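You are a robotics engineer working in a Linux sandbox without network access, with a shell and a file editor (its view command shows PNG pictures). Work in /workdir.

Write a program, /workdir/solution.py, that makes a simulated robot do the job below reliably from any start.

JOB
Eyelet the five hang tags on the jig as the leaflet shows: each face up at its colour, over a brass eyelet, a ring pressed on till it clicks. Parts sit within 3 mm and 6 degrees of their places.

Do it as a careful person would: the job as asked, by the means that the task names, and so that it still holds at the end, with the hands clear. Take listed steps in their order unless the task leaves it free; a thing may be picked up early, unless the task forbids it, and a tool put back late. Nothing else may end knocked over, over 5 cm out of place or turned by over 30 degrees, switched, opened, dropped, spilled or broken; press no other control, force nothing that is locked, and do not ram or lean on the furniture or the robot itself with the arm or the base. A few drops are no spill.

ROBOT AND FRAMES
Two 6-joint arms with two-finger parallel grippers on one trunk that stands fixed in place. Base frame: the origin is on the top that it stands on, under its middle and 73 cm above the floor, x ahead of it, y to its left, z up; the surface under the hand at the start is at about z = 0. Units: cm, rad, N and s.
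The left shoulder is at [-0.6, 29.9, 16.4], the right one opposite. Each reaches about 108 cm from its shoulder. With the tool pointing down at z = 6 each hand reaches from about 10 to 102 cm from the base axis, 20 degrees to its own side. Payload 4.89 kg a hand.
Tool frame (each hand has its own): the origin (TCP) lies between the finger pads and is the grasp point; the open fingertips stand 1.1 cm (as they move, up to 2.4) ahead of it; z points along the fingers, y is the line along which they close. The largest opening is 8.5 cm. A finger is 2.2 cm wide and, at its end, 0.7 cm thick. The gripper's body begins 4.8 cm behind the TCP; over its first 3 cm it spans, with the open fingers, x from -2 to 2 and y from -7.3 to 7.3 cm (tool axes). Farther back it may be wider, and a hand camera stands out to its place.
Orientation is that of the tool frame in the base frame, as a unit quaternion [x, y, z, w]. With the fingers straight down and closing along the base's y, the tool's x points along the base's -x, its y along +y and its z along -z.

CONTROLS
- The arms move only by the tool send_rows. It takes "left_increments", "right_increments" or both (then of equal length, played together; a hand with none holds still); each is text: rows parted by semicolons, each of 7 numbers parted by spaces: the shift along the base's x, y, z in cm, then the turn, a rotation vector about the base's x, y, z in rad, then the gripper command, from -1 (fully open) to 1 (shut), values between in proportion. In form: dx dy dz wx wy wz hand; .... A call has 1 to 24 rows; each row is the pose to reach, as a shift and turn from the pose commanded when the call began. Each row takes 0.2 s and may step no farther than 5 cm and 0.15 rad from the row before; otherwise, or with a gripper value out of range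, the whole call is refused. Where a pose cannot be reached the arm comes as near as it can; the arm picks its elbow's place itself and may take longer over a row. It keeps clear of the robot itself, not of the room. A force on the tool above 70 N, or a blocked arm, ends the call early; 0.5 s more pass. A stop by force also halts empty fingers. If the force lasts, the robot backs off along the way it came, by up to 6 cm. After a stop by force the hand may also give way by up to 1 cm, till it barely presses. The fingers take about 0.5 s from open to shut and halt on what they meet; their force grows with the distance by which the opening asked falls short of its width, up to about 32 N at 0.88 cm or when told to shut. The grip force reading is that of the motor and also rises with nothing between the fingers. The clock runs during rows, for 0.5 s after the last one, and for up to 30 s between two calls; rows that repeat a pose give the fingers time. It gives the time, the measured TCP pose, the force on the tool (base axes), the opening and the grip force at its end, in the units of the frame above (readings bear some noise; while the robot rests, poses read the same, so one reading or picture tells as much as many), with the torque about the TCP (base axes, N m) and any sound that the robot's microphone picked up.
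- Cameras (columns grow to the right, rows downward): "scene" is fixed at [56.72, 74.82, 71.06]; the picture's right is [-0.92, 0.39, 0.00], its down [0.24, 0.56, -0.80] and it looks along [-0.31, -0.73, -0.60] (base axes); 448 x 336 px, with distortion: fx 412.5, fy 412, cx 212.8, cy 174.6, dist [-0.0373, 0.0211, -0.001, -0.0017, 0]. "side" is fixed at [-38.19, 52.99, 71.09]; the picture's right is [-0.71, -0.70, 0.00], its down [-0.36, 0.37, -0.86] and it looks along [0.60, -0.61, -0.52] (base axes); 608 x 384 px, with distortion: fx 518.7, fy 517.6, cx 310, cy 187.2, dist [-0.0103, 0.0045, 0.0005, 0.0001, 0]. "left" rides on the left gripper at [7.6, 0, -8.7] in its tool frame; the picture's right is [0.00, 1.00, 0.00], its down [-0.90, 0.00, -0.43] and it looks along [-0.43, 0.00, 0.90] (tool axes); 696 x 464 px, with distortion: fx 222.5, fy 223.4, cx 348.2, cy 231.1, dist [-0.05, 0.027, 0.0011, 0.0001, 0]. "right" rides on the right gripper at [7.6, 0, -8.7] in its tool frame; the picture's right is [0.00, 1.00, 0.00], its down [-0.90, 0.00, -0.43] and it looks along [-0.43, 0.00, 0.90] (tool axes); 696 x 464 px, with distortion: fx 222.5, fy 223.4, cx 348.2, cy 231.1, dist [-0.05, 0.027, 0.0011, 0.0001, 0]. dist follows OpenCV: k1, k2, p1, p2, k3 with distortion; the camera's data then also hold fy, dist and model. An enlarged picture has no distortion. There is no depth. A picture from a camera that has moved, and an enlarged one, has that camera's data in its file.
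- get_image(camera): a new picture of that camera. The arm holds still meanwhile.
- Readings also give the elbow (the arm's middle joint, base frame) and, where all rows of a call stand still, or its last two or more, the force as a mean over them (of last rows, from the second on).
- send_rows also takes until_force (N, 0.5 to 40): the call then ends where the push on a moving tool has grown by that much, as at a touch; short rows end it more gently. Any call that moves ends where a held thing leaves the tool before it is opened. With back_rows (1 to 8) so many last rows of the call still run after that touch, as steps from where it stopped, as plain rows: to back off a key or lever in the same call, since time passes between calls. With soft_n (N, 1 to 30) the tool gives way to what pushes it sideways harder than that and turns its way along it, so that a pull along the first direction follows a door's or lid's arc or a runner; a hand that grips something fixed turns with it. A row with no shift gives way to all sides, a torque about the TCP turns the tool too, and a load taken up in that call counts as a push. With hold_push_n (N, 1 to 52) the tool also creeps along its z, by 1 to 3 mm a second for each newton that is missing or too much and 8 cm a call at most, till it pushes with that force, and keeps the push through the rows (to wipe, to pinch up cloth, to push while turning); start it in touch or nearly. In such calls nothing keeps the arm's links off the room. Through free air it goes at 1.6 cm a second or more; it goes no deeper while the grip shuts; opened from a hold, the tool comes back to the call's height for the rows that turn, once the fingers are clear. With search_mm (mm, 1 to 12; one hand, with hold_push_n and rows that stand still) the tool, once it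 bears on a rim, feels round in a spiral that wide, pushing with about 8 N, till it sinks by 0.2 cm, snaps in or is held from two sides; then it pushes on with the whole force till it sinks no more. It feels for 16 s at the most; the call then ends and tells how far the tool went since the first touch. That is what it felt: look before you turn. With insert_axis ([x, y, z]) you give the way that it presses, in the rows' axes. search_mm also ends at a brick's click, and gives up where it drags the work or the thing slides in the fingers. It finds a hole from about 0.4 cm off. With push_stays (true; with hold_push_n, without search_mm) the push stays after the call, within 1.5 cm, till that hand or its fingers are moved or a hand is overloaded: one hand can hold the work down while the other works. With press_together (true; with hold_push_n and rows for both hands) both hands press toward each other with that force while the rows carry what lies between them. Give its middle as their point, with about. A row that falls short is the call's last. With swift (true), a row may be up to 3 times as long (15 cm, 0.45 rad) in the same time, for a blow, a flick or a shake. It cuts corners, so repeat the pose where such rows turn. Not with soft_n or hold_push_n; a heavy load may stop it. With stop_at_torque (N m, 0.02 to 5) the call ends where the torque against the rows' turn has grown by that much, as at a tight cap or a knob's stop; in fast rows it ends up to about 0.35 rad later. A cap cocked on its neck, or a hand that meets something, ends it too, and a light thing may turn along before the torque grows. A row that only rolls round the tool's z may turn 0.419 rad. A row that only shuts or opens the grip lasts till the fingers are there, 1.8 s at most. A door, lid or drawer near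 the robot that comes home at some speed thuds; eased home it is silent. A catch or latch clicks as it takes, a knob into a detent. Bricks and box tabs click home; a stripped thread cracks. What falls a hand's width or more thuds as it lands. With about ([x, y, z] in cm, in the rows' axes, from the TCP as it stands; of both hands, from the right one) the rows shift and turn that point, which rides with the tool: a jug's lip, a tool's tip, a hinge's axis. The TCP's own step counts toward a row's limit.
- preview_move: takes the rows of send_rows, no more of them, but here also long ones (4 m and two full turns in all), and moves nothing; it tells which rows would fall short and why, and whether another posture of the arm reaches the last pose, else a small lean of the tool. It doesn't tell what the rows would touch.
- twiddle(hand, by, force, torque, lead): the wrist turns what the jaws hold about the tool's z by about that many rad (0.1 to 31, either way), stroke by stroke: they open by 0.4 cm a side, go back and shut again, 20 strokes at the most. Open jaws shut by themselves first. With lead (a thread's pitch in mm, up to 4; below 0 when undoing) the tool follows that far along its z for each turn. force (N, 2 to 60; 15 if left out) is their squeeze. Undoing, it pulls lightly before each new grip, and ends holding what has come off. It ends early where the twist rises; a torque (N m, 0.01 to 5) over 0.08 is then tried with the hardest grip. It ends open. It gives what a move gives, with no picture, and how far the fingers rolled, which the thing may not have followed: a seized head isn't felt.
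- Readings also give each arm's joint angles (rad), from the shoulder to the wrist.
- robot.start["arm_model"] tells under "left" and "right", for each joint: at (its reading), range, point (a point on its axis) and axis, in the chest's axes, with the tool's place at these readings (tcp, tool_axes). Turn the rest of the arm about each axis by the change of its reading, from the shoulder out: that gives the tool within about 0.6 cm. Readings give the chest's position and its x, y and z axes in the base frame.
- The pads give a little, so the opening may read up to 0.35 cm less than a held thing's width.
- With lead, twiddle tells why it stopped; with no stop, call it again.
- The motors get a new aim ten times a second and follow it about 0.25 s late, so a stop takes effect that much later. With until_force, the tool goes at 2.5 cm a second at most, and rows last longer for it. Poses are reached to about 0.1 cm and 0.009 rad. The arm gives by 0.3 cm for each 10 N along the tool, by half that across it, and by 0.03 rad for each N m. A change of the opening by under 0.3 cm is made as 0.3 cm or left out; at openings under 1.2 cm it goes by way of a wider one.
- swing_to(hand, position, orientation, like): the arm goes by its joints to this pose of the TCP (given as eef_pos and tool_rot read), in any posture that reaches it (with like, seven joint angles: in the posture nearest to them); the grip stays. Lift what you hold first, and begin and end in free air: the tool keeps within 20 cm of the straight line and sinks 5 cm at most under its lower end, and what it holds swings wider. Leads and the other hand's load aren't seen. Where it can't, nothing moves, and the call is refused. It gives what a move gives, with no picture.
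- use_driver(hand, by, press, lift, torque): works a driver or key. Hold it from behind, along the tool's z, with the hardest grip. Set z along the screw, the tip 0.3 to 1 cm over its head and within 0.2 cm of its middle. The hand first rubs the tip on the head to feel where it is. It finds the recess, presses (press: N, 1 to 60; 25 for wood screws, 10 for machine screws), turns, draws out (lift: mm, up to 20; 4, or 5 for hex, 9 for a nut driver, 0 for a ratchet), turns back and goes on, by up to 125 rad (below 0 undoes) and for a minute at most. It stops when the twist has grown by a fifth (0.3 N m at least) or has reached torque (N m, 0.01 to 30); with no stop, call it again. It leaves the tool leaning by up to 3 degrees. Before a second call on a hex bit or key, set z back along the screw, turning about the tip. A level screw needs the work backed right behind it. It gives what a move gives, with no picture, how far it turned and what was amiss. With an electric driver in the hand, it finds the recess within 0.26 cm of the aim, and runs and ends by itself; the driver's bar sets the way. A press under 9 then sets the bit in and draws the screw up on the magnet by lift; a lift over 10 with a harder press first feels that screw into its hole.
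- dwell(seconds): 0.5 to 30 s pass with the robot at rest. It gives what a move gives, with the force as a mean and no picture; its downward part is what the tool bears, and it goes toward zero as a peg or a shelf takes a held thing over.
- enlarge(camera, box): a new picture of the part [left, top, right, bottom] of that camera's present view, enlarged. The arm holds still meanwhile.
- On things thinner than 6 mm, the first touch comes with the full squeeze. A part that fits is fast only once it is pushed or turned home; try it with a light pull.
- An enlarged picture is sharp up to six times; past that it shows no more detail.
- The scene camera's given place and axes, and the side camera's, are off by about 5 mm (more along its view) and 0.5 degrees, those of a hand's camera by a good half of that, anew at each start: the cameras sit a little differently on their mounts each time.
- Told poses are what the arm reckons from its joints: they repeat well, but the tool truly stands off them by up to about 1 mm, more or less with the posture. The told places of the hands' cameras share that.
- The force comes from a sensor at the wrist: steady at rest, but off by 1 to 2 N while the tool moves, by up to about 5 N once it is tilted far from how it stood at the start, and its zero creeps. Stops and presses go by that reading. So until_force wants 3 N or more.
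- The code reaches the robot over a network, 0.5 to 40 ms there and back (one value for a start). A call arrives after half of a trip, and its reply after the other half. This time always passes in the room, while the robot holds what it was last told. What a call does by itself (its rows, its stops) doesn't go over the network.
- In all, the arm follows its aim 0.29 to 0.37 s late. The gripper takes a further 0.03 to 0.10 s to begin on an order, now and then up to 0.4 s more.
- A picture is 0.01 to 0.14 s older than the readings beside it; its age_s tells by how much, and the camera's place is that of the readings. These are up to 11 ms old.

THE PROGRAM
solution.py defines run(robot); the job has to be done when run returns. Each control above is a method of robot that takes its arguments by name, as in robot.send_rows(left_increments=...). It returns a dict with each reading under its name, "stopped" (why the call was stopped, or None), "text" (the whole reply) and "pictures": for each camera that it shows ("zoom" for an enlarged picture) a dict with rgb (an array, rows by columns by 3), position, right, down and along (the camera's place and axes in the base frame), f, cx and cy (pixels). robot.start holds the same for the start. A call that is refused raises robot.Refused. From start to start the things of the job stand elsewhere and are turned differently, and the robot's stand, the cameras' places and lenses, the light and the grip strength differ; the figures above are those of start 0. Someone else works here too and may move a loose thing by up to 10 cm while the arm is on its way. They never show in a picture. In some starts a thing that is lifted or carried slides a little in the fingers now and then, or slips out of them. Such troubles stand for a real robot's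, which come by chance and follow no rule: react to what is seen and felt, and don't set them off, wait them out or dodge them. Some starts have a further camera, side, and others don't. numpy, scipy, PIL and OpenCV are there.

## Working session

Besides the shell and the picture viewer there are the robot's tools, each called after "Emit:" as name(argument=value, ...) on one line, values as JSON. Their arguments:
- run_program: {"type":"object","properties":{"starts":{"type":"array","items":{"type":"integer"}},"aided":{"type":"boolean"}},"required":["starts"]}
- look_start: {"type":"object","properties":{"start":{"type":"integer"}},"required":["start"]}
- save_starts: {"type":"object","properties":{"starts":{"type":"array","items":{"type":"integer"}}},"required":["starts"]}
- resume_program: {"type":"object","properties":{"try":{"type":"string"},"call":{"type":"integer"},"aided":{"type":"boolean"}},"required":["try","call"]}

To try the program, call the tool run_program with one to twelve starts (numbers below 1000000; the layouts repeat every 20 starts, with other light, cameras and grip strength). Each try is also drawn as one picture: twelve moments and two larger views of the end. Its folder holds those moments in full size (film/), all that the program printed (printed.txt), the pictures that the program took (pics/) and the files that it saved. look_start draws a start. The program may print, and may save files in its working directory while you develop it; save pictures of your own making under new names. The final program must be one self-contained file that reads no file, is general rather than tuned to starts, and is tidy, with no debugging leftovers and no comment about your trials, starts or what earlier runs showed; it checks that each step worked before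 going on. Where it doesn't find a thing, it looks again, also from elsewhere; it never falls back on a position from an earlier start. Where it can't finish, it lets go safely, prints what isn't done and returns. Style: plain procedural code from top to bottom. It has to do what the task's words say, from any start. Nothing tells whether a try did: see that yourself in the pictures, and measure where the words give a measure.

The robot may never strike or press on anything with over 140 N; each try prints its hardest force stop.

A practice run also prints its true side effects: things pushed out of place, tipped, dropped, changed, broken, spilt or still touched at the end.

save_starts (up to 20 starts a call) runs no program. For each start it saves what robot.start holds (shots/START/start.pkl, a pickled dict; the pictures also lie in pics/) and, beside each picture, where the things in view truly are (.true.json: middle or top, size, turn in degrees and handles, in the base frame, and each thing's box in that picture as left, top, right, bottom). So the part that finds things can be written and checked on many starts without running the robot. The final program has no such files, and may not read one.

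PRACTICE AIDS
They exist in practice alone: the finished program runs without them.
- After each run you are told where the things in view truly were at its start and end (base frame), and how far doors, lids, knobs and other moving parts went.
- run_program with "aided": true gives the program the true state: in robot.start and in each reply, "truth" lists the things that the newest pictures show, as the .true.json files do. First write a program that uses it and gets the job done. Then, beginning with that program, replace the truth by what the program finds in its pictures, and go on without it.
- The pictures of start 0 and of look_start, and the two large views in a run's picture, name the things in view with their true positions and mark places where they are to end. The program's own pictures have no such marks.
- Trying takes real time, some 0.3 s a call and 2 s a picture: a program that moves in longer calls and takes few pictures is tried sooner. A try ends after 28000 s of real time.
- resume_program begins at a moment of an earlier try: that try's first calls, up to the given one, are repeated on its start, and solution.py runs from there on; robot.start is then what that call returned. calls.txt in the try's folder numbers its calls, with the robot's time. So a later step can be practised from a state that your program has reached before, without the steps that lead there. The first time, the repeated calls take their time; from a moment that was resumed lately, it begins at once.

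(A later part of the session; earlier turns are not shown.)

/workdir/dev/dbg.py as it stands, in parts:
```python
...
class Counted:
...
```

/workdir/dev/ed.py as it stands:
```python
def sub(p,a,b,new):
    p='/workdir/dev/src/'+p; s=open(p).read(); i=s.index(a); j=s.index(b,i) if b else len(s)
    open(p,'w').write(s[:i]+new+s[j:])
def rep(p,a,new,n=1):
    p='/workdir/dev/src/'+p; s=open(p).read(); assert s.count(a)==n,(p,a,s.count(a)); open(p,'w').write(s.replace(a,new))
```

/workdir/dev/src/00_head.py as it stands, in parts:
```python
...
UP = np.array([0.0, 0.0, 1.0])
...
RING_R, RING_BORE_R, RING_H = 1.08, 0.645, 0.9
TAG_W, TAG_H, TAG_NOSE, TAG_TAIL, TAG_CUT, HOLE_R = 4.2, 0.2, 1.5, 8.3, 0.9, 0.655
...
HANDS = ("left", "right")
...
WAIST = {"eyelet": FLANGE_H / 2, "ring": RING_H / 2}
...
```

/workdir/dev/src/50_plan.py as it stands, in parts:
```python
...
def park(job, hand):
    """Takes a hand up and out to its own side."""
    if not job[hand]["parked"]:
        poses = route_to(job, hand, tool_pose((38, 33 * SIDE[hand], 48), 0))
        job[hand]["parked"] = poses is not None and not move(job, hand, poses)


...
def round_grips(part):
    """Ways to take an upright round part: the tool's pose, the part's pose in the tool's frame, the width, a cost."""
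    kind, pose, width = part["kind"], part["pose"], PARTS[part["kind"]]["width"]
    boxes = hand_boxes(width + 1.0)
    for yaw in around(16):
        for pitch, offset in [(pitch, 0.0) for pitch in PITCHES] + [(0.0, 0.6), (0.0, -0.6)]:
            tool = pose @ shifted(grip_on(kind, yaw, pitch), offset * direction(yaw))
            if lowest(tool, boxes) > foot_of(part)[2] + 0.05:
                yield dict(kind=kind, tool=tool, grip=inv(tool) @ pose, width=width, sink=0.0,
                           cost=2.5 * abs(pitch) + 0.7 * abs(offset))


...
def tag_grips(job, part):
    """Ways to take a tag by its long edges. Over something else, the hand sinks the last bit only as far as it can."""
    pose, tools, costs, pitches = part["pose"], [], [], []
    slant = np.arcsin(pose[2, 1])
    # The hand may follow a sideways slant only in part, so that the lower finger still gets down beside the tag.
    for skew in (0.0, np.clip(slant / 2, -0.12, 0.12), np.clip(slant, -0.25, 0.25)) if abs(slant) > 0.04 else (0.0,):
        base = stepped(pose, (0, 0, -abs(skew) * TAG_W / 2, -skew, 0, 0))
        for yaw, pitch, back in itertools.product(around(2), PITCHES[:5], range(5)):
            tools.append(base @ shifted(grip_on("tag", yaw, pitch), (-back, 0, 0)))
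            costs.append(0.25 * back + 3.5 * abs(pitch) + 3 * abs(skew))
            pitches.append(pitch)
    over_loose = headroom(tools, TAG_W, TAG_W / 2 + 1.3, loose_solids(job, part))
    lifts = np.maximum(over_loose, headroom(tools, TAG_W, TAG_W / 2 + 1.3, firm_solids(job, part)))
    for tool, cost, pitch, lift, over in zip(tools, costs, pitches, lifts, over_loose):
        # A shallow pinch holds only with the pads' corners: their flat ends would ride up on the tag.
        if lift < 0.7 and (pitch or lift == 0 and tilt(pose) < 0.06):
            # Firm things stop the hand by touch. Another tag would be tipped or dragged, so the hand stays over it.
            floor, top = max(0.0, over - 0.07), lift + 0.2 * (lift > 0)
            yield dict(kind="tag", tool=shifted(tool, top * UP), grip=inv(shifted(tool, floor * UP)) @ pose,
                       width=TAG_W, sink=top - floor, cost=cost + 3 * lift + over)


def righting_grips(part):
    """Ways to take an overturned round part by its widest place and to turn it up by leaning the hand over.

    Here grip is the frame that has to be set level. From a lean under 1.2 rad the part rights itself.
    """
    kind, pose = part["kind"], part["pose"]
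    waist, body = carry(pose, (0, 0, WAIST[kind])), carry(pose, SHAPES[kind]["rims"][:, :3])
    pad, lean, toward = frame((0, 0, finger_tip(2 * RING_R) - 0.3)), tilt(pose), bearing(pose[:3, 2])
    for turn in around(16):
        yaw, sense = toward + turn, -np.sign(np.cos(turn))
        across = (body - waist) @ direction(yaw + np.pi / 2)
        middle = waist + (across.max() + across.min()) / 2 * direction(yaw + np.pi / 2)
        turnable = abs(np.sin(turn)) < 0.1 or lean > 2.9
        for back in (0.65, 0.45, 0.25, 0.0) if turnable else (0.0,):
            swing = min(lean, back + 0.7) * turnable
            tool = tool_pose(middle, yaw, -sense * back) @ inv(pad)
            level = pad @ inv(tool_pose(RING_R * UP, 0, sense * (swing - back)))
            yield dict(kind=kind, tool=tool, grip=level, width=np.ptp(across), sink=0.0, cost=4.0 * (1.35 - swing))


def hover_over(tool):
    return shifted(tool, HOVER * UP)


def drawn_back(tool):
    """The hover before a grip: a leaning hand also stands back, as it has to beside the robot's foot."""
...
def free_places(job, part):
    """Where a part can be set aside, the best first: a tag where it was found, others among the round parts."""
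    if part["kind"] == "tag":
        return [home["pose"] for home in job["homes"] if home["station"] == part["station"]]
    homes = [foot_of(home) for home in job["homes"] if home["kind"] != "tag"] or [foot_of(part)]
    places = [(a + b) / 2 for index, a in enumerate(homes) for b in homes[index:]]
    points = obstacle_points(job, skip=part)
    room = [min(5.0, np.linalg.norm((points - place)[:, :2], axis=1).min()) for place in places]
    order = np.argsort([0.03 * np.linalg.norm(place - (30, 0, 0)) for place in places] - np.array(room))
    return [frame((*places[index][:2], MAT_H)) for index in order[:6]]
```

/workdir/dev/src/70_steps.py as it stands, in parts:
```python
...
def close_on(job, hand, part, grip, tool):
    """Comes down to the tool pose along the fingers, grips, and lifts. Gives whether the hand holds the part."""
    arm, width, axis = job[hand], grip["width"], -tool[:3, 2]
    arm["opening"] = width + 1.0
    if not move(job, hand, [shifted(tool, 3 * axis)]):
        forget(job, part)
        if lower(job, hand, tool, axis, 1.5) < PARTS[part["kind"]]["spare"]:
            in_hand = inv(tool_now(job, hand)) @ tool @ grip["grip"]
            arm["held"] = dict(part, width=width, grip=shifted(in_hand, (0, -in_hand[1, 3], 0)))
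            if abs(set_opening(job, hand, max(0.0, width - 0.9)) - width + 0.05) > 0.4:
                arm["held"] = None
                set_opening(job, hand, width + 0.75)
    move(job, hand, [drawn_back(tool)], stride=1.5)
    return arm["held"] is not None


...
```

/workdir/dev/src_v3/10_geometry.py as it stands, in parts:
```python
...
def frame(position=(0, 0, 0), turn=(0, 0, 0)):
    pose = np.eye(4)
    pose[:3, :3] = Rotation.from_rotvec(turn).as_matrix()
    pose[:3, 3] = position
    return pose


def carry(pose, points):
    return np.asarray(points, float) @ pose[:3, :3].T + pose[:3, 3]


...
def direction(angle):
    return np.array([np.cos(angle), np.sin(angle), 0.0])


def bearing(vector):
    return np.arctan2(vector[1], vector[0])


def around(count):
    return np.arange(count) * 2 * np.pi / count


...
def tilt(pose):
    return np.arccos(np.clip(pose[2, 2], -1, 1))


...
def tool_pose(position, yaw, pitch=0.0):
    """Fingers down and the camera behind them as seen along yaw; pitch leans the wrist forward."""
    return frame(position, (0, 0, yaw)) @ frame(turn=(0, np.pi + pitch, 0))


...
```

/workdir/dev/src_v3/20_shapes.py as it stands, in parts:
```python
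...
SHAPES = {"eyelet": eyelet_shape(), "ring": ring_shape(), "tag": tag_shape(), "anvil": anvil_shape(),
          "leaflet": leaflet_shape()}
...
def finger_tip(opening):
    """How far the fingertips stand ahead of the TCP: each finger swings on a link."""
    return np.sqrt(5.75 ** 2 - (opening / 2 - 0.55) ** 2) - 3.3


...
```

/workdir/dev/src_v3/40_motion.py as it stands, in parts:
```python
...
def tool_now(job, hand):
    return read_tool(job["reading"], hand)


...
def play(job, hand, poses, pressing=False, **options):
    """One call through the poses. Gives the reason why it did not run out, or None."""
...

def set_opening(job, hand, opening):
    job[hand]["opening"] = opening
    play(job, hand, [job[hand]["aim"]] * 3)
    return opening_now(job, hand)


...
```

```bash
cd /workdir; awk '/> fill 0 eyelet/{f=1} /> fill 0 tag/{exit} f' runs/028_start327/log.txt | grep -v "^suspects\|^< push_clear\|^pushes  \[\]" | uniq -c | grep -n "" | awk '/DROPPED|> take|< take|> lay|< lay|> fill|< fill|set_aside|push_clear|preview no|eyelet v|grip plan/' | cut -c1-190 | head -70; ls runs/028_start327/job*; cat dev/lib.py
```

```text
1:      1 > fill 0 eyelet
2:      1       preview no right <[  4.95 -29.38   3.14] [ 1.448 -2.168  0.448]> 27 row 23: the arm would meet the robot's body; short by 0.9 cm
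3:      1       preview no right <[  4.95 -29.38   3.14] [ 1.448 -2.168  0.448]> 32 row 23: the arm would meet the robot's body; short by 0.9 cm
4:      1       preview no right <[  4.95 -29.38   3.14] [ 1.448 -2.168  0.448]> 27 row 23: the arm would meet the robot's body; short by 0.9 cm
5:      1       preview no right <[  4.95 -29.38   3.14] [ 1.448 -2.168  0.448]> 32 row 23: the arm would meet the robot's body; short by 0.9 cm
6:      1 > take <[  4.73 -29.43   0.08] [ 0. -0.  0.]> right
9:      1 eyelet v032 0.753 <[  4.69 -29.6   -0.15] [ 0. -0.  0.]>
11:      1 grip plan eyelet cost 1.50 sink 0.00 part in tool <[-1.24  0.    2.86] [-2.264  1.513 -0.7  ]>
17:      1 < take True c96
18:      1 > lay right 0
19:      1    c98 t126.2 DROPPED row 8 [ 11.  -23.5  22. ] thud left the tool
21:      1 < lay False c99
24:      1 eyelet v034 0.670 <[ 15.27 -22.28   1.11] [ 0.484 -1.955 -0.065]>
27:      1       preview no right <[  9.09 -29.4    3.14] [ 0.984 -2.375  0.304]> 23 row 22: the arm would meet the robot's body; short by 1.5 cm
28:      1       preview no right <[  9.09 -29.4    3.14] [ 0.984 -2.375  0.304]> 30 row 23: the arm would meet the robot's body; short by 1.5 cm
29:      1       preview no right <[  9.09 -29.4    3.14] [ 0.984 -2.375  0.304]> 23 row 22: the arm would meet the robot's body; short by 1.5 cm
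30:      1       preview no right <[  9.09 -29.4    3.14] [ 0.984 -2.375  0.304]> 30 row 23: the arm would meet the robot's body; short by 1.5 cm
31:      1 > take <[  8.84 -29.35   0.07] [ 0. -0.  0.]> right
33:      1 eyelet v035 0.837 <[  8.77 -29.54  -0.22] [0. 0. 0.]>
35:      1 grip plan eyelet cost 1.50 sink 0.00 part in tool <[-1.24  0.    2.86] [-1.448  2.168 -0.448]>
41:      1 < take True c116
42:      1 > lay right 0
43:      1    c118 t148.6 DROPPED row 1 [ 12.3 -23.8   9.7] None left the tool
45:      1 < lay False c119
48:      1 eyelet v037 0.697 <[ 10.02 -26.71  -0.03] [ 0. -0.  0.]>
51:      1       preview no right <[ 10.15 -26.89   3.08] [ 1.039 -2.509  0.238]> 23 row 22: the arm would meet the robot's body; short by 1.4 cm
52:      1       preview no right <[ 10.15 -26.89   3.08] [ 1.039 -2.509  0.238]> 30 row 23: the arm would meet the robot's body; short by 1.4 cm
53:      1       preview no right <[ 10.15 -26.89   3.08] [ 1.039 -2.509  0.238]> 22 row 21: the arm would meet the robot's body; short by 1.4 cm
54:      1       preview no right <[ 10.15 -26.89   3.08] [ 1.039 -2.509  0.238]> 30 row 23: the arm would meet the robot's body; short by 1.4 cm
55:      1 > take <[ 10.02 -26.71  -0.03] [ 0. -0.  0.]> right
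57:      1 eyelet v038 0.743 <[ 10.04 -26.79   0.11] [-0. -0. -0.]>
59:      1 grip plan eyelet cost 1.12 sink 0.00 part in tool <[-0.97  0.    2.98] [-1.526  2.283 -0.349]>
65:      1 < take True c136
66:      1 > lay right 0
69:      1 grip eyelet v040 0.868 <[ 38.1  -18.94   7.86] [ 0.021 -0.014  0.28 ]> [-0.001 -0.014 -0.073  0.01  -0.004  0.   ] [0.868 0.868 0.494 0.503 0.358]
77:      1 seated eyelet v042 0.803 <[ 36.62 -13.6    2.94] [ 0.022 -0.012 -1.684]> [0.004 0.07  0.005 0.016 0.004 0.   ]
79:      1 < lay True c147
80:      1 < fill right c147
81:      1 > fill 1 eyelet
82:      1 > take <[ 10.45 -19.36   0.21] [ 0. -0.  0.]> right
84:      1 eyelet v043 0.629 <[ 10.38 -19.44  -0.11] [-0. -0. -0.]>
86:      1 grip plan eyelet cost 0.38 sink 0.00 part in tool <[-0.32  0.    2.99] [-1.149  2.773 -0.086]>
92:      1 < take True c156
93:      1 > lay right 1
96:      1 grip eyelet v045 0.592 <[26.78 -8.6   7.89] [ 0.008 -0.025  0.676]> [ 0.019 -0.023  0.046  0.002 -0.014  0.   ] [0.592 0.592 0.590 0.354 0.390]
104:      1 seated eyelet v047 0.751 <[ 30.18 -12.95   3.07] [ 0.007 -0.006 -1.685]> [ 0.025 -0.03   0.153 -0.002 -0.006 -0.   ]
106:      1 < lay True c167
107:      1 < fill right c167
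108:      1 > fill 2 eyelet
109:      1 > take <[ 26.3  -22.4    0.18] [0. 0. 0.]> right
111:      1 eyelet v048 0.774 <[ 26.28 -22.51   0.63] [0. 0. 0.]>
113:      1 grip plan eyelet cost 0.00 sink 0.00 part in tool <[-0.    0.    2.87] [ 0.613 -3.081 -0.   ]>
119:      1 < take True c176
120:      1 > lay right 2
121:      1 < lay False c176
124:      1 eyelet v050 0.852 <[ 26.04 -22.28   0.18] [ 0. -0.  0.]>
127:      1 > take <[ 26.04 -22.28   0.18] [ 0. -0.  0.]> right
129:      1 eyelet v051 0.776 <[ 26.19 -22.37   0.61] [0. 0. 0.]>
131:      1 grip plan eyelet cost 0.00 sink 0.00 part in tool <[ 0.   -0.    2.87] [ 0.613 -3.081 -0.   ]>
137:      1 < take True c189
138:      1 > lay right 2
141:      1 grip eyelet v053 0.721 <[ 23.82 -12.23   7.84] [ 0.001 -0.002  0.668]> [-0.044 -0.016 -0.006  0.005  0.01  -0.   ] [0.716 0.721 0.539 0.425 0.716]
149:      1 seated eyelet v055 0.639 <[ 23.98 -12.08   2.79] [ 0.061  0.003 -1.682]> [-0.094  0.089 -0.045  0.022  0.03  -0.   ]
151:      1 < lay True c200
152:      1 < fill right c200
153:      1 > fill 3 eyelet
154:      1 > take <[ 26.3  -27.99   0.22] [ 0. -0.  0.]> right
156:      1 eyelet v056 0.807 <[ 26.27 -28.02   0.65] [0. 0. 0.]>
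158:      1 grip plan eyelet cost 0.42 sink 0.00 part in tool <[ 0.6  -0.    2.87] [ 0.    -3.142 -0.   ]>
163:      1    c209 t264.1 DROPPED row 3 [ 26.9 -28.    8.5] None left the tool
runs/028_start327/job0082.pkl
runs/028_start327/job0103.pkl
runs/028_start327/job0123.pkl
runs/028_start327/job0180.pkl
runs/028_start327/job0214.pkl
runs/028_start327/job0251.pkl
runs/028_start327/job0267.pkl
runs/028_start327/job0324.pkl
runs/028_start327/job0385.pkl
import os; os.environ.setdefault('OMP_NUM_THREADS','1'); os.environ.setdefault('OPENBLAS_NUM_THREADS','1')
import glob,pickle,time,sys
exec(compile(''.join(open(f).read() for f in sorted(glob.glob('/workdir/dev/src/*.py'))),'src','exec'))
np.set_printoptions(precision=3,suppress=True,linewidth=170)
def overlay(view,items,crop=None,size=None):
    im=np.clip(view['image'],0,255).astype(np.uint8)[:,:,::-1].copy(); U=[]
    for shape,pose,*b in items:
        P,T=shown_edges(shape,pose,view['camera'][:3,3],view['gripper']+list(b[0] if b else []))
        for u,v in to_pixels(view['camera'],view['lens'],carry(pose,P)):
            if abs(u)<2000 and abs(v)<2000: cv2.circle(im,(int(u*16),int(v*16)),10,(255,0,255),-1,cv2.LINE_AA,4)
    return im
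def sheet(ims,cols,out,scale=1):
    H=max(i.shape[0] for i in ims);W=max(i.shape[1] for i in ims)
    ims=[cv2.copyMakeBorder(i,0,H-i.shape[0],0,W-i.shape[1],0) for i in ims]
    while len(ims)%cols: ims.append(ims[0]*0)
    im=np.vstack([np.hstack(ims[i:i+cols]) for i in range(0,len(ims),cols)])
    cv2.imwrite(out,cv2.resize(im,None,fx=scale,fy=scale,interpolation=cv2.INTER_AREA))
def load_view(f,mount_error=None):
    p,mount,me,op=pickle.load(open(f,'rb')); p['rgb']=cv2.imdecode(p['rgb'],1)
    return make_view(p,mount,me if mount_error is None else mount_error,op)
```

```bash
cd /workdir; python3 - <<'E'
exec(open('dev/ed.py').read())
rep('50_plan.py','''    Here grip is the frame that has to be set level. From a lean under 1.2 rad the part rights itself.
''','''    Here grip is the frame that has to be set level. From a lean under 1.2 rad the part rights itself.
    Where no grip that turns it is in reach, the others at least bring it to a better place.
''')
rep('50_plan.py','''        for back in (0.65, 0.45, 0.25, 0.0) if turnable else (0.0,):
''','''        for back in (0.65, 0.45, 0.25, 0.0, -0.25, -0.45, -0.65):
''')
E
cat > /tmp/mk.py <<'E'
import base64,sys
blob=base64.b64encode(open(sys.argv[1],'rb').read()).decode()
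open('/workdir/dev/resume.py','w').write('''

# ---- practice only: goes on from a saved state
import base64
def run(robot):
    job=pickle.loads(base64.b64decode("%s")); job['robot']=Counted(robot); job['reading']=robot.start
    job['failed']=[]; job['pushed']=[]
    for hand in HANDS: job[hand]['aim']=tool_now(job,hand)
    %s
    for hand in HANDS: park(job,hand)
    print(sorted(job['laid']))
'''%(blob,sys.argv[2]))
E
python3 /tmp/mk.py runs/028_start327/job0267.pkl "do_station(job,4,'eyelet')"; bash dev/build.sh dev/dbg.py dev/resume.py; sed -n 262,272p runs/028_start327/calls.txt | cut -c1-140; head -3 runs/028_start327/calls.txt | cut -c1-140; grep -n "c26[3-8] " runs/028_start327/log.txt | cut -c1-120 | head
```

```text
1760 solution.py
262 343.9 s enlarge
263 344.2 s enlarge
264 344.4 s preview_move
265 348.1 s send_rows
266 348.1 s get_image
267 348.5 s enlarge
268 354.6 s preview_move
269 358.9 s send_rows
270 359.0 s preview_move
271 359.0 s preview_move
272 362.9 s send_rows
1 2.3 s send_rows
2 4.6 s send_rows
3 4.7 s preview_move
400:   c265 t348.1 r n15 [ 22. -20.  22.] err [-0.04 -0.01  0.01] F [0.0, -0.3, -0.8] w 8.53 0.1   
```

Emit:
resume_program(try="028_start327", call=265)

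```text
start 327: the program ran to its end; ended at 521 s after 108 calls; force stops 0; side effects: none; picture: runs/029_start327/film.png
truly, at the start (base frame, cm): eyelet jig middle [24.3, -8.4, 2.1], turned 174.0 degrees; brass eyelet middle [10.4, -19.5, 0.6], turned -89.0 degrees; red hang tag middle [23.8, 28.2, 1.6], turned -87.0 degrees; brass eyelet middle [8.8, -29.5, 0.6], turned 117.0 degrees; yellow hang tag middle [36.8, 21.0, 1.6], turned -92.0 degrees; brass eyelet middle [4.6, -29.6, 0.6], turned 92.0 degrees; green hang tag middle [23.8, 35.4, 1.6], turned -88.0 degrees; brass eyelet middle [26.3, -22.5, 1.2], turned -90.0 degrees; blue hang tag middle [23.8, 21.0, 1.6], turned -93.0 degrees; brass eyelet middle [26.3, -28.0, 1.2], turned -90.0 degrees; white hang tag middle [36.8, 28.2, 1.6], turned -89.0 degrees; black snap ring middle [30.4, -22.5, 1.1], turned 150.0 degrees; black snap ring middle [31.0, -29.1, 1.1], turned 125.0 degrees; black snap ring middle [32.0, -35.9, 1.1], turned 91.0 degrees; black snap ring middle [40.7, -20.5, 1.1], turned 33.0 degrees; black snap ring middle [36.7, -27.0, 1.1], turned 86.0 degrees
truly, at the end (base frame, cm): eyelet jig middle [24.3, -8.4, 2.1], turned 174.0 degrees; brass eyelet middle [30.2, -12.9, 3.5], turned -95.0 degrees; red hang tag middle [23.8, 28.2, 1.6], turned -87.0 degrees; brass eyelet middle [36.6, -13.6, 3.6], turned 71.0 degrees; yellow hang tag middle [36.8, 21.0, 1.6], turned -92.0 degrees; brass eyelet middle [11.2, -10.7, 3.4], turned -167.0 degrees; green hang tag middle [23.8, 35.4, 1.6], turned -88.0 degrees; brass eyelet middle [23.9, -12.2, 3.5], turned -75.0 degrees; blue hang tag middle [23.8, 21.0, 1.6], turned -93.0 degrees; brass eyelet middle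 [17.5, -11.4, 3.4], turned -52.0 degrees; white hang tag middle [36.8, 28.2, 1.6], turned -89.0 degrees; black snap ring middle [30.4, -22.5, 1.1], turned 150.0 degrees; black snap ring middle [31.0, -29.1, 1.1], turned 125.0 degrees; black snap ring middle [32.0, -35.9, 1.1], turned 91.0 degrees; black snap ring middle [40.7, -20.5, 1.1], turned 33.0 degrees; black snap ring middle [36.7, -27.0, 1.1], turned 86.0 degrees
[(0, 'eyelet'), (1, 'eyelet'), (2, 'eyelet'), (3, 'eyelet'), (4, 'eyelet')]
```

```bash
cd /workdir; grep "^[<>]\|^grip plan\|^eyelet v\|^grip eye\|^seated\|^thread\|stopped" runs/029_start327/log.txt | cut -c1-170; for s in 324 329 335; do echo "== $s drops: $(grep -c DROPPED runs/028_start$s/log.txt) take False: $(grep -c '< take False' runs/028_start$s/log.txt) pushes: $(grep -c '> push_clear' runs/028_start$s/log.txt) aside: $(grep -c '> set_aside' runs/028_start$s/log.txt)"; done
```

```text
> fill 4 eyelet
> take <[ 15.32 -22.21   1.24] [ 0.477 -1.951 -0.074]> right
eyelet v000 0.280 <[ 15.19 -22.43   1.14] [ 0.051 -2.079  0.086]>
< take False c4
> survey [eyelet] [ 15.319 -22.213   1.236]
eyelet v002 0.671 <[ 15.31 -22.27   1.1 ] [ 0.486 -1.973 -0.069]>
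< survey None c9
> take <[ 15.31 -22.27   1.1 ] [ 0.486 -1.973 -0.069]> right
eyelet v003 0.649 <[ 15.24 -22.32   1.14] [ 0.483 -1.958 -0.068]>
grip plan eyelet cost 3.60 sink 0.00 part in tool <[-0.7   0.    2.95] [0.    2.442 0.   ]>
< take False c20
> survey [eyelet] [ 15.306 -22.275   1.102]
eyelet v005 0.751 <[ 14.19 -21.87   1.17] [ 2.031  0.478 -0.108]>
< survey None c25
> take <[ 14.19 -21.87   1.17] [ 2.031  0.478 -0.108]> right
eyelet v006 0.692 <[ 14.14 -21.92   1.07] [ 2.04   0.473 -0.119]>
grip plan eyelet cost 3.60 sink 0.00 part in tool <[-0.7   0.    2.95] [0.    2.442 0.   ]>
   c32 t393.2 r n11 [ 14.1  -21.49   3.08] err [0.   0.04 0.06] F [-0.6, -0.6, 0.4] w 3.2 0.0 {'until_force': 4.0} stopped in row 11 (right hand): the force on the tool c
< take True c34
> set_aside right
   c38 t405.6 r n19 [ 21.79 -20.32   2.44] err [-0.02  0.01  0.88] F [-0.5, -0.6, -1.0] w 2.08 38.0 {'until_force': 4.0} stopped in row 14 (right hand): the force on the 
< set_aside None c40
> survey [eyelet] [ 21.76 -20.32   8.31]
eyelet v008 0.768 <[ 20.01 -20.69   1.61] [ 1.015 -1.751  0.007]>
< survey None c45
> take <[ 20.01 -20.69   1.61] [ 1.015 -1.751  0.007]> right
eyelet v009 0.635 <[ 19.97 -20.74   1.65] [ 1.004 -1.733  0.005]>
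grip plan eyelet cost 2.60 sink 0.00 part in tool <[-0.7   0.    2.95] [0.    2.442 0.   ]>
< take True c54
> set_aside right
   c58 t438.1 r n19 [ 21.79 -21.42   2.41] err [ 0.02 -0.06  0.92] F [-0.7, 0.9, -1.5] w 2.2 38.3 {'until_force': 4.0} stopped in row 14 (right hand): the force on the to
< set_aside None c60
> survey [eyelet] [ 21.8  -21.46   8.34]
eyelet v011 0.767 <[ 19.31 -21.36   1.57] [-1.793 -1.107  0.104]>
< survey None c65
> take <[ 19.31 -21.36   1.57] [-1.793 -1.107  0.104]> right
eyelet v012 0.693 <[ 19.38 -21.47   1.63] [-1.783 -1.098  0.1  ]>
grip plan eyelet cost 0.00 sink 0.00 part in tool <[0.7  0.   2.95] [-0.    -2.442 -0.   ]>
< take True c74
> set_aside right
   c79 t476.5 r n19 [ 20.48 -19.52   2.4 ] err [ 0.01 -0.02  0.77] F [-0.3, -2.0, 1.1] w 2.12 37.7 {'until_force': 4.0} stopped in row 16 (right hand): the force on the t
< set_aside None c81
> survey [eyelet] [ 20.5  -19.53   8.15]
eyelet v014 0.863 <[ 20.38 -20.35   0.2 ] [ 0. -0.  0.]>
< survey None c86
> take <[ 20.38 -20.35   0.2 ] [ 0. -0.  0.]> right
eyelet v015 0.776 <[ 20.52 -20.39   0.64] [-0.  0.  0.]>
grip plan eyelet cost 0.00 sink 0.00 part in tool <[-0.    0.    2.87] [ 0.613 -3.081 -0.   ]>
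< take True c95
> lay right 4
grip eyelet v017 0.699 <[ 11.19 -10.75   7.7 ] [-0.    -0.018  1.06 ]> [-0.018 -0.017  0.011  0.003  0.003 -0.   ] [0.699 0.699 0.697 0.520 0.696]
   c103 t512.8 r n11 [ 11.15 -10.74   5.38] err [-0.03  0.    0.26] F [0.2, -0.1, 0.0] w 1.2 30.9 {'until_force': 4.0} stopped in row 11 (right hand): the force on the to
thread  eyelet 0.114 [-0.026  0.006  0.114 -0.001 -0.002 -0.   ]
seated eyelet v019 0.721 <[ 11.19 -10.72   2.78] [ 0.02  -0.002 -1.681]> [ 0.012 -0.08   0.11   0.002 -0.006 -0.   ]
< lay True c106
< fill right c106
== 324 drops: 5 take False: 3 pushes: 0 aside: 0
== 329 drops: 7 take False: 3 pushes: 0 aside: 0
== 335 drops: 8 take False: 1 pushes: 0 aside: 1
```

```bash
cd /workdir; python3 - <<'E'
exec(open('dev/ed.py').read())
rep('50_plan.py','''    order = np.argsort([0.03 * np.linalg.norm(place - (30, 0, 0)) for place in places] - np.array(room))
''','''    # Near an arm's foot the hand can't lean every way.
    reach = [min(36.0, *(np.linalg.norm(place - job[hand]["foot"]) for hand in HANDS)) for place in places]
    order = np.argsort(-np.array(room) - 0.2 * np.array(reach))
''')
E
bash dev/build.sh dev/dbg.py dev/resume.py
```

```text
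1762 solution.py
```

Emit:
resume_program(try="028_start327", call=265)

```text
start 327: the program ran to its end; ended at 548 s after 182 calls; force stops 1, the hardest at 70 N; side effects: none; picture: runs/030_start327/film.png
truly, at the start (base frame, cm): eyelet jig middle [24.3, -8.4, 2.1], turned 174.0 degrees; brass eyelet middle [10.4, -19.5, 0.6], turned -89.0 degrees; red hang tag middle [23.8, 28.2, 1.6], turned -87.0 degrees; brass eyelet middle [8.8, -29.5, 0.6], turned 117.0 degrees; yellow hang tag middle [36.8, 21.0, 1.6], turned -92.0 degrees; brass eyelet middle [4.6, -29.6, 0.6], turned 92.0 degrees; green hang tag middle [23.8, 35.4, 1.6], turned -88.0 degrees; brass eyelet middle [26.3, -22.5, 1.2], turned -90.0 degrees; blue hang tag middle [23.8, 21.0, 1.6], turned -93.0 degrees; brass eyelet middle [26.3, -28.0, 1.2], turned -90.0 degrees; white hang tag middle [36.8, 28.2, 1.6], turned -89.0 degrees; black snap ring middle [30.4, -22.5, 1.1], turned 150.0 degrees; black snap ring middle [31.0, -29.1, 1.1], turned 125.0 degrees; black snap ring middle [32.0, -35.9, 1.1], turned 91.0 degrees; black snap ring middle [40.7, -20.5, 1.1], turned 33.0 degrees; black snap ring middle [36.7, -27.0, 1.1], turned 86.0 degrees
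truly, at the end (base frame, cm): eyelet jig middle [24.3, -8.4, 2.1], turned 174.0 degrees; brass eyelet middle [30.2, -12.9, 3.5], turned -95.0 degrees; red hang tag middle [23.8, 28.2, 1.6], turned -87.0 degrees; brass eyelet middle [36.6, -13.6, 3.6], turned 71.0 degrees; yellow hang tag middle [36.8, 21.0, 1.6], turned -92.0 degrees; brass eyelet middle [14.0, -23.7, 0.8], turned 87.0 degrees; green hang tag middle [23.8, 35.4, 1.6], turned -88.0 degrees; brass eyelet middle [23.9, -12.2, 3.5], turned -75.0 degrees; blue hang tag middle [23.8, 21.0, 1.6], turned -93.0 degrees; brass eyelet middle [17.5, -11.4, 3.4], turned -52.0 degrees; white hang tag middle [36.8, 28.2, 1.6], turned -89.0 degrees; black snap ring middle [30.4, -22.5, 1.1], turned 150.0 degrees; black snap ring middle [31.0, -29.1, 1.1], turned 125.0 degrees; black snap ring middle [32.0, -35.9, 1.1], turned 91.0 degrees; black snap ring middle [40.7, -20.5, 1.1], turned 33.0 degrees; black snap ring middle [36.7, -27.0, 1.1], turned 86.0 degrees
[(0, 'eyelet'), (1, 'eyelet'), (2, 'eyelet'), (3, 'eyelet')]
```

```bash
cd /workdir; grep -v "^suspects\|^colour\|^pushes  \[\]\|^< push_clear" runs/030_start327/log.txt | uniq -c | cut -c5-215 | head -120
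```

```text
  1 > fill 4 eyelet
  1 > take <[ 15.32 -22.21   1.24] [ 0.477 -1.951 -0.074]> right
  1    c3 t352.4 r n16 [ 16.96 -21.91   8.25] err [0.06 0.04 0.02] F [0.2, -0.4, -0.8] w 4.2 0.2   
  1 eyelet v000 0.269 <[ 15.2  -22.46   1.14] [ 0.035 -2.087  0.059]>
  1 < take False c4
  1 > survey [eyelet] [ 15.319 -22.213   1.236]
  1    c6 t356.9 r n18 [ 19.28 -19.13  15.58] err [ 0.05 -0.04  0.03] F [-0.1, -0.5, -1.1] w 8.53 0.1   
  1    c7 t358.8 r n6 [ 17.33 -17.93  17.  ] err [ 0.08 -0.02  0.01] F [0.2, -0.1, -0.7] w 8.53 0.1   
  1 eyelet v002 0.662 <[ 15.31 -22.27   1.1 ] [ 0.487 -1.968 -0.066]>
  1 < survey None c9
  1 > take <[ 15.31 -22.27   1.1 ] [ 0.487 -1.968 -0.066]> right
  1    c12 t364.3 r n18 [ 18.15 -23.34  10.93] err [-0.02 -0.01 -0.01] F [-0.2, -0.8, -0.5] w 4.2 0.0   
  1    c13 t366.2 r n6 [ 16.95 -21.96   8.12] err [-0.04  0.03 -0.01] F [-0.4, -0.3, -0.7] w 4.2 0.0   
  1 eyelet v003 0.642 <[ 15.24 -22.32   1.13] [ 0.482 -1.958 -0.069]>
  1 grip plan eyelet cost 3.60 sink 0.00 part in tool <[-0.7   0.    2.95] [0.    2.442 0.   ]>
  1    c15 t367.6 r n2 [ 16.45 -22.1    6.04] err [-0.01 -0.01 -0.02] F [0.2, -0.1, 0.1] w 3.2 0.2   
  1    c16 t369.1 r n3 [ 16.07 -22.17   4.59] err [ 0.01 -0.01  0.01] F [0.0, -0.2, -0.1] w 3.2 0.1 {'until_force': 6.0}  
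  1    c17 t372.2 r n12 [ 15.69 -22.24   3.14] err [-0.01 -0.03  0.02] F [-0.3, 0.0, -0.6] w 3.2 0.0 {'until_force': 4.0}  
  1    c18 t373.7 r n3 [ 15.68 -22.25   3.15] err [0.02 0.01 0.09] F [-1.1, -0.5, 3.1] w 1.28 0.0   
  1    c19 t375.6 r n3 [ 15.69 -22.25   3.18] err [0.02 0.01 0.06] F [-0.6, -0.2, -1.1] w 2.88 0.0   
  1    c20 t377.3 r n5 [ 16.96 -22.     8.14] err [-0.02  0.   -0.03] F [-1.0, -0.3, -0.6] w 2.88 0.1   
  1 < take False c20
  1 > survey [eyelet] [ 15.306 -22.273   1.101]
  1    c22 t381.6 r n18 [ 19.37 -19.19  15.58] err [ 0.   -0.02 -0.07] F [-0.1, 0.2, -0.2] w 8.53 0.1   
  1    c23 t383.5 r n6 [ 17.35 -17.94  17.  ] err [0.02 0.04 0.01] F [-0.2, 0.0, -0.8] w 8.53 0.0   
  1 eyelet v005 0.720 <[ 14.77 -22.92   1.16] [-1.731 -1.032  0.048]>
  1 < survey None c25
  1       preview no right <[ 22.3  -22.65   3.31] [ 0.478  2.402 -0.174]> 39 row 23: the arm would meet the robot's body; short by 0.9 cm
  1       preview no right <[ 22.3  -22.65   3.31] [ 0.478  2.402 -0.174]> 52 row 23: the arm would meet the robot's body; short by 0.9 cm
  1       preview no right <[ 22.3  -22.65   3.31] [ 0.478  2.402 -0.174]> 39 row 23: the arm would meet the robot's body; short by 0.9 cm
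  1       preview no right <[ 22.3  -22.65   3.31] [ 0.478  2.402 -0.174]> 52 row 23: the arm would meet the robot's body; short by 0.9 cm
  1 > take <[ 14.77 -22.92   1.16] [-1.731 -1.032  0.048]> right
  1    c32 t387.6 r n12 [ 12.38 -19.23   7.81] err [-0.05 -0.   -0.05] F [0.2, -0.9, 0.4] w 4.2 0.1   
  1 eyelet v006 0.674 <[ 14.75 -22.98   1.12] [-1.723 -1.034  0.057]>
  1 grip plan eyelet cost 0.00 sink 0.00 part in tool <[0.7  0.   2.95] [-0.    -2.442 -0.   ]>
  1    c34 t389.0 r n2 [ 13.02 -20.33   5.17] err [ 0.02 -0.06  0.04] F [-0.1, -0.7, 0.2] w 3.2 0.1   
  1    c35 t390.5 r n3 [ 13.51 -21.08   3.97] err [-0.02 -0.03 -0.02] F [-0.4, -1.2, 0.5] w 3.2 0.1 {'until_force': 6.0}  
  1    c36 t392.9 r n11 [ 14.   -21.84   2.78] err [-0.13  0.31  0.35] F [-0.5, -1.1, 1.1] w 3.2 0.0 {'until_force': 4.0} stopped in row 9 (right hand): the force on the tool changed by as much as was asked; the
  1    c37 t394.6 r n5 [ 12.36 -19.32   7.78] err [ 0.   -0.07  0.04] F [0.0, -0.7, 0.2] w 3.2 0.0   
  1 < take False c37
  1 > survey [eyelet] [ 14.77  -22.925   1.164]
  1    c39 t397.7 r n12 [ 17.11 -17.83  17.  ] err [-0.06 -0.02  0.02] F [0.5, 0.0, -0.6] w 8.53 0.0   
  1 eyelet v008 0.718 <[ 14.76 -22.94   1.13] [-1.726 -1.032  0.051]>
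  1 < survey None c41
  1 > push_clear <[ 14.76 -22.94   1.13] [-1.726 -1.032  0.051]>
  1 > take <[ 14.76 -22.94   1.13] [-1.726 -1.032  0.051]> right
  1    c46 t402.3 r n12 [ 12.35 -19.26   7.78] err [ 0.04 -0.01  0.04] F [-0.1, -0.8, 0.4] w 4.2 0.1   
  1 eyelet v009 0.696 <[ 14.74 -23.01   1.09] [-1.724 -1.035  0.058]>
  1 grip plan eyelet cost 0.00 sink 0.00 part in tool <[0.7  0.   2.95] [-0.    -2.442 -0.   ]>
  1    c48 t403.6 r n2 [ 12.99 -20.35   5.13] err [-0.04 -0.04  0.01] F [0.0, -0.8, 0.4] w 3.2 0.0   
  1    c49 t405.1 r n3 [ 13.49 -21.1    3.94] err [-0.03 -0.01 -0.01] F [0.1, -0.3, 0.3] w 3.2 0.1 {'until_force': 6.0}  
  1    c50 t407.4 r n11 [ 13.98 -21.86   2.74] err [-0.18  0.32  0.37] F [0.0, -1.1, 0.3] w 3.2 0.0 {'until_force': 4.0} stopped in row 9 (right hand): the force on the tool changed by as much as was asked; the 
  1    c51 t409.1 r n5 [ 12.32 -19.34   7.74] err [ 0.01 -0.05  0.08] F [-0.2, -1.0, -0.3] w 3.2 0.1   
  1 < take False c51
  1 > survey [eyelet] [ 14.759 -22.94    1.131]
  1    c53 t412.2 r n12 [ 17.11 -17.83  17.  ] err [-0.04  0.02  0.04] F [0.3, 0.3, -0.1] w 8.53 0.1   
  1 eyelet v011 0.703 <[ 14.77 -22.96   1.17] [-1.726 -1.029  0.048]>
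  1 < survey None c55
  1 > take <[ 14.77 -22.96   1.17] [-1.726 -1.029  0.048]> right
  1    c58 t416.4 r n12 [ 12.37 -19.26   7.82] err [ 0.03 -0.09 -0.01] F [0.2, -1.1, 0.1] w 4.2 0.1   
  1 eyelet v012 0.706 <[ 14.75 -23.01   1.1 ] [-1.722 -1.034  0.058]>
  1 grip plan eyelet cost 0.00 sink 0.00 part in tool <[0.7  0.   2.95] [-0.    -2.442 -0.   ]>
  1    c60 t417.8 r n2 [ 13.   -20.34   5.14] err [-0.    0.01  0.04] F [-0.2, -1.4, 0.2] w 3.2 0.1   
  1    c61 t419.2 r n3 [ 13.5  -21.1    3.95] err [ 0.03 -0.02 -0.01] F [-0.3, -0.9, 0.4] w 3.2 0.1 {'until_force': 6.0}  
  1    c62 t421.5 r n11 [ 13.99 -21.86   2.75] err [-0.17  0.31  0.39] F [-0.5, -0.9, 0.7] w 3.2 0.0 {'until_force': 4.0} stopped in row 9 (right hand): the force on the tool changed by as much as was asked; the
  1    c63 t423.2 r n5 [ 12.34 -19.33   7.75] err [-0.01 -0.05 -0.  ] F [-0.1, -1.0, -0.2] w 3.2 0.1   
  1 < take False c63
  1 > survey [eyelet] [ 14.767 -22.957   1.167]
  1    c65 t426.3 r n12 [ 17.12 -17.83  17.  ] err [-0.04  0.04  0.04] F [-0.1, 0.1, -0.3] w 8.53 0.0   
  1 eyelet v014 0.721 <[ 14.74 -22.94   1.14] [-1.727 -1.029  0.047]>
  1 < survey None c67
  1 > take <[ 14.74 -22.94   1.14] [-1.727 -1.029  0.047]> right
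  1    c70 t430.6 r n12 [ 12.35 -19.24   7.79] err [ 0.05 -0.07  0.03] F [-0.1, -0.5, 0.4] w 4.12 0.0   
  1 eyelet v015 0.704 <[ 14.73 -23.02   1.11] [-1.723 -1.034  0.058]>
  1 grip plan eyelet cost 0.00 sink 0.00 part in tool <[0.7  0.   2.95] [-0.    -2.442 -0.   ]>
  1    c72 t432.0 r n2 [ 12.99 -20.35   5.15] err [-0.01 -0.02  0.06] F [0.4, -1.6, 0.0] w 3.12 0.0   
  1    c73 t433.5 r n3 [ 13.48 -21.11   3.96] err [ 0.03  0.04 -0.02] F [0.0, -1.1, 0.3] w 3.12 0.1 {'until_force': 6.0}  
  1    c74 t435.8 r n11 [ 13.98 -21.86   2.76] err [-0.15  0.23  0.38] F [0.0, -1.0, 0.6] w 3.12 0.1 {'until_force': 4.0} stopped in row 9 (right hand): the force on the tool changed by as much as was asked; the
  1    c75 t437.5 r n5 [ 12.33 -19.33   7.76] err [-0.03 -0.04  0.02] F [0.6, -0.8, 0.0] w 3.12 0.2   
  1 < take False c75
  1 > survey [eyelet] [ 14.739 -22.935   1.143]
  1    c77 t440.6 r n12 [ 17.08 -17.81  17.  ] err [-0.02  0.04 -0.01] F [-0.2, 0.2, -0.9] w 8.53 0.1   
  1 eyelet v017 0.726 <[ 14.76 -22.93   1.16] [-1.733 -1.031  0.045]>
  1 < survey None c79
  1 > push_clear <[ 14.76 -22.93   1.16] [-1.733 -1.031  0.045]>
  1 > take <[ 14.76 -22.93   1.16] [-1.733 -1.031  0.045]> right
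  1    c84 t446.6 r n19 [ 15.5  -21.26   8.18] err [ 0.05  0.02 -0.02] F [-0.6, -0.9, 0.0] w 3.92 0.0   
  1 eyelet v018 0.713 <[ 14.69 -23.02   1.05] [-1.736 -1.04   0.055]>
  1 grip plan eyelet cost 5.40 sink 0.00 part in tool <[-0.27  0.    3.17] [0.    2.892 0.   ]>
  1    c86 t447.9 r n2 [ 15.13 -21.71   5.97] err [-0.01 -0.    0.01] F [-0.3, -0.8, -0.2] w 2.92 0.0   
  1    c87 t449.4 r n3 [ 14.93 -22.03   4.52] err [ 0.08 -0.02  0.02] F [-0.4, -0.6, -0.2] w 2.92 0.2 {'until_force': 6.0}  
  1    c88 t452.4 r n12 [ 14.72 -22.34   3.06] err [0.01 0.02 0.09] F [-0.1, -0.9, -0.2] w 2.92 0.1 {'until_force': 4.0} stopped in row 12 (right hand): the force on the tool changed by as much as was asked; the
  1    c89 t454.1 r n3 [ 14.73 -22.32   3.15] err [0.04 0.06 0.21] F [-1.8, 0.8, 5.3] w 1.2 17.6   
  1    c90 t456.0 r n3 [ 14.77 -22.26   3.36] err [0.02 0.01 0.02] F [-0.3, -0.7, -0.5] w 2.6 0.0   
  1    c91 t457.9 r n5 [ 15.41 -21.28   8.06] err [-0.14 -0.12 -0.19] F [-0.1, -1.2, -0.1] w 2.6 0.0   
  1 < take False c91
  1 > survey [eyelet] [ 14.762 -22.934   1.165]
  1    c93 t462.4 r n19 [ 17.11 -17.83  17.  ] err [ 0.12  0.08 -0.06] F [-0.1, -0.1, -0.6] w 8.53 0.1   
  1 eyelet v020 0.729 <[ 14.91 -23.     1.1 ] [-1.043 -1.813  0.006]>
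  1 < survey None c95
  1       preview no right <[ 15.66 -24.     2.74] [-0.64  -2.421 -0.216]> 33 row 22: the arm would meet the robot's body; short by 1.2 cm
  1       preview no right <[ 15.66 -24.     2.74] [-0.64  -2.421 -0.216]> 39 row 22: the arm would meet the robot's body; short by 1.2 cm
  1       preview no right <[ 15.66 -24.     2.74] [-0.64  -2.421 -0.216]> 33 row 21: the arm would meet the robot's body; short by 13.7 c
  1       preview no right <[ 15.66 -24.     2.74] [-0.64  -2.421 -0.216]> 39 row 21: the arm would meet the robot's body; short by 13.7 c
  1 > take <[ 14.91 -23.     1.1 ] [-1.043 -1.813  0.006]> right
  1    c102 t466.4 r n10 [ 18.59 -25.09   7.74] err [ 0.03  0.01 -0.01] F [-0.3, 0.8, -2.2] w 4.2 0.1   
  1 eyelet v021 0.622 <[ 14.98 -23.07   1.12] [-1.037 -1.81   0.012]>
  1 grip plan eyelet cost 5.20 sink 0.00 part in tool <[0.7  0.   2.95] [-0.    -2.442 -0.   ]>
  1    c104 t467.8 r n2 [ 17.63 -24.55   5.14] err [-0.    0.01  0.02] F [-0.3, 1.0, -2.1] w 3.2 0.1   
  1    c105 t469.2 r n3 [ 16.84 -24.11   3.95] err [-0.01  0.02  0.05] F [-0.3, 0.8, -2.3] w 3.2 0.0 {'until_force': 6.0}  
  1    c106 t471.7 r n12 [ 16.04 -23.66   2.76] err [ 0.32 -0.12  0.37] F [-0.5, 1.1, -2.1] w 3.2 0.2 {'until_force': 4.0} stopped in row 10 (right hand): the force on the tool changed by as much as was asked; t
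  1    c107 t473.5 r n5 [ 18.7  -25.14   7.76] err [-0.06  0.    0.02] F [-0.4, 0.6, -2.6] w 3.2 0.1   
  1 < take False c107
  1 > survey [eyelet] [ 14.914 -23.001   1.1  ]
  1    c109 t476.3 r n10 [ 17.3  -17.91  17.  ] err [-0.02 -0.01 -0.03] F [-0.4, -0.5, -1.2] w 8.53 0.2   
  1 eyelet v023 0.726 <[ 14.92 -23.01   1.1 ] [-1.044 -1.812  0.003]>
  1 < survey None c111
  1       preview no right <[ 15.66 -24.01   2.74] [-0.644 -2.421 -0.217]> 33 row 22: the arm would meet the robot's body; short by 1.5 cm
  1       preview no right <[ 15.66 -24.01   2.74] [-0.644 -2.421 -0.217]> 39 row 22: the arm would meet the robot's body; short by 1.5 cm
  1       preview no right <[ 15.66 -24.01   2.74] [-0.644 -2.421 -0.217]> 33 row 21: the arm would meet the robot's body; short by 13.8 c
```

```bash
cd /workdir; grep -v "^suspects\|^colour\|^pushes  \[\]\|^< push_clear\|preview no" runs/030_start327/log.txt | awk 'NR>128' | grep -v "w 8.53" | cut -c1-250 | head -64
```

```text
   c157 t511.2 r n18 [ 17.96 -21.64  17.27] err [ 0.04 -0.01  0.02] F [-0.2, -0.6, -0.7] w 4.04 0.0   
   c158 t513.1 r n6 [ 14.27 -21.71   8.08] err [0.02 0.03 0.  ] F [0.2, -0.8, -0.2] w 4.04 0.0   
eyelet v027 0.660 <[ 15.11 -23.39   0.99] [-0.599 -2.001 -0.102]>
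grip plan eyelet cost 5.40 sink 0.00 part in tool <[-0.27  0.    3.17] [0.    2.892 0.   ]>
   c160 t514.4 r n2 [ 14.55 -22.23   5.92] err [-0.   -0.05  0.01] F [0.2, -0.4, 0.5] w 3.04 0.0   
   c161 t515.9 r n3 [ 14.67 -22.57   4.47] err [-0.01  0.02 -0.06] F [0.0, -1.2, -0.5] w 3.04 0.1 {'until_force': 6.0}  
   c162 t518.8 r n11 [ 14.79 -22.91   3.01] err [0.01 0.05 0.17] F [0.8, -0.7, 0.4] w 3.04 0.3 {'until_force': 4.0} stopped in row 11 (right hand): the force on the tool changed by as much as was asked; the 
   c163 t520.5 r n3 [ 14.8  -22.86   3.18] err [-0.04  0.09  0.27] F [-3.5, -0.6, 8.8] w 1.16 1.5   
   c164 t523.0 r n3 [ 14.76 -22.77   3.45] err [-0.03  0.01  0.04] F [-0.4, -1.1, -0.4] w 2.72 0.1   
   c165 t524.7 r n5 [ 14.4  -21.78   8.01] err [ 0.08 -0.1  -0.25] F [0.3, -0.9, -0.7] w 2.72 0.1   
< take False c165
> survey [eyelet] [ 15.104 -23.342   1.067]
eyelet v029 0.674 <[ 15.21 -23.21   1.1 ] [ 0.549 -2.031  0.008]>
< survey None c169
> take <[ 15.21 -23.21   1.1 ] [ 0.549 -2.031  0.008]> right
   c172 t531.8 r n12 [ 14.38 -21.61   8.11] err [-0.04 -0.01 -0.02] F [0.1, -1.5, 0.1] w 3.84 0.0   
eyelet v030 0.685 <[ 15.21 -23.23   1.06] [ 0.537 -2.023 -0.008]>
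grip plan eyelet cost 5.40 sink 0.00 part in tool <[-0.27  0.    3.17] [0.    2.892 0.   ]>
   c174 t533.2 r n2 [ 14.59 -22.12   5.99] err [-0.05 -0.04  0.  ] F [-0.3, -1.0, 0.2] w 2.84 0.0   
   c175 t534.7 r n3 [ 14.67 -22.47   4.53] err [-0.02 -0.01 -0.02] F [-0.2, -0.7, 0.1] w 2.84 0.1 {'until_force': 6.0}  
   c176 t537.5 r n11 [ 14.74 -22.82   3.08] err [-0.04  0.07  0.09] F [0.2, -0.7, 0.3] w 2.84 0.3 {'until_force': 4.0} stopped in row 11 (right hand): the force on the tool changed by as much as was asked; the 
   c177 t538.8 r n3 [ 14.7  -22.75   3.17] err [-0.09  0.15  0.62] F [-1.1, -0.1, 2.8] w 0.72 0.4  stopped in row 3 (right hand): the force on the tool passed its limit at 70 N (the reading {'stops so far': '1, the hardest at 70 N'}
   c178 t540.3 r n3 [ 14.61 -22.6    3.79] err [-0.02  0.02 -0.1 ] F [-0.5, -0.9, -0.4] w 2.64 0.0   {'stops so far': '1, the hardest at 70 N'}
   c179 t541.8 r n4 [ 14.49 -21.65   8.08] err [-0.04 -0.1  -0.05] F [0.3, -1.2, -0.8] w 2.64 0.0   {'stops so far': '1, the hardest at 70 N'}
< take False c179
< fill None c179
   c181 t546.1 r n18 [ 34.76 -29.02  42.57] err [-0.07  0.   -0.06] F [-0.1, -0.3, -0.4] w 2.64 0.1   {'stops so far': '1, the hardest at 70 N'}
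   c182 t547.9 r n5 [ 38. -33.  48.] err [0.04 0.02 0.01] F [-0.3, -0.4, -1.3] w 2.64 0.0   {'stops so far': '1, the hardest at 70 N'}
```

```bash
cd /workdir; rm -rf dev/src_v4; cp -r dev/src dev/src_v4; python3 - <<'E'
exec(open('dev/ed.py').read())
sub('50_plan.py','def righting_grips','def hover_over','''def righting_grips(part):
    """Ways to take an overturned round part by its widest place and to turn it up by leaning the hand over.

    Here grip is the frame that has to be set level. From a lean under 1.2 rad the part rights itself.
    Grips that don't turn it need less room, and at least bring it to a better place.
    """
    kind, pose = part["kind"], part["pose"]
    waist, body = carry(pose, (0, 0, WAIST[kind])), carry(pose, SHAPES[kind]["rims"][:, :3])
    lean, toward = tilt(pose), bearing(pose[:3, 2])
    for turn in around(16):
        yaw, sense = toward + turn, -np.sign(np.cos(turn))
        across = (body - waist) @ direction(yaw + np.pi / 2)
        middle = waist + (across.max() + across.min()) / 2 * direction(yaw + np.pi / 2)
        choices = (True, False) if abs(np.sin(turn)) < 0.1 or lean > 2.9 else (False,)
        for turning, back in itertools.product(choices, (0.65, 0.45, 0.25, 0.0, -0.25, -0.45, -0.65)):
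            swing = min(lean, back + 0.7) if turning else 0.0
            corner = 0.0 if turning else sense * np.clip(2 * back, -0.75, 0.75)
            pad = frame((corner, 0, finger_tip(2 * RING_R) - 0.3))
            tool = tool_pose(middle, yaw, -sense * back) @ inv(pad)
            level = pad @ inv(tool_pose(RING_R * UP, 0, sense * (swing - back)))
            yield dict(kind=kind, tool=tool, grip=level, width=np.ptp(across), least=RING_H - 0.2, sink=0.0,
                       cost=2.0 * (1.35 - swing) + 0.5 * abs(np.sin(2 * turn)))


''')
rep('50_plan.py','''    """Ways to take an upright round part: the tool's pose, the part's pose in the tool's frame, the width, a cost."""
''','''    """Ways to take an upright round part.

    Each gives the tool's pose, the part's pose in the tool's frame, its width, the least width that counts as a hold,
    how much farther the hand may sink, and a cost.
    """
''')
rep('50_plan.py','grip=inv(tool) @ pose, width=width, sink=0.0,','grip=inv(tool) @ pose, width=width, least=width - 0.45, sink=0.0,')
rep('50_plan.py','width=TAG_W, sink=top - floor,','width=TAG_W, least=TAG_W - 0.45, sink=top - floor,')
rep('40_motion.py','''def set_opening(job, hand, opening):
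    job[hand]["opening"] = opening
    play(job, hand, [job[hand]["aim"]] * 3)
''','''def set_opening(job, hand, opening, **options):
    job[hand]["opening"] = opening
    play(job, hand, [job[hand]["aim"]] * 3, **options)
''')
rep('70_steps.py','''            if abs(set_opening(job, hand, max(0.0, width - 0.9)) - width + 0.05) > 0.4:
''','''            closed = set_opening(job, hand, grip["least"] - 0.45, until_force=25.0)
            if not grip["least"] < closed < width + 0.35:
''')
E
bash dev/build.sh dev/dbg.py dev/resume.py
```

```text
1770 solution.py
```

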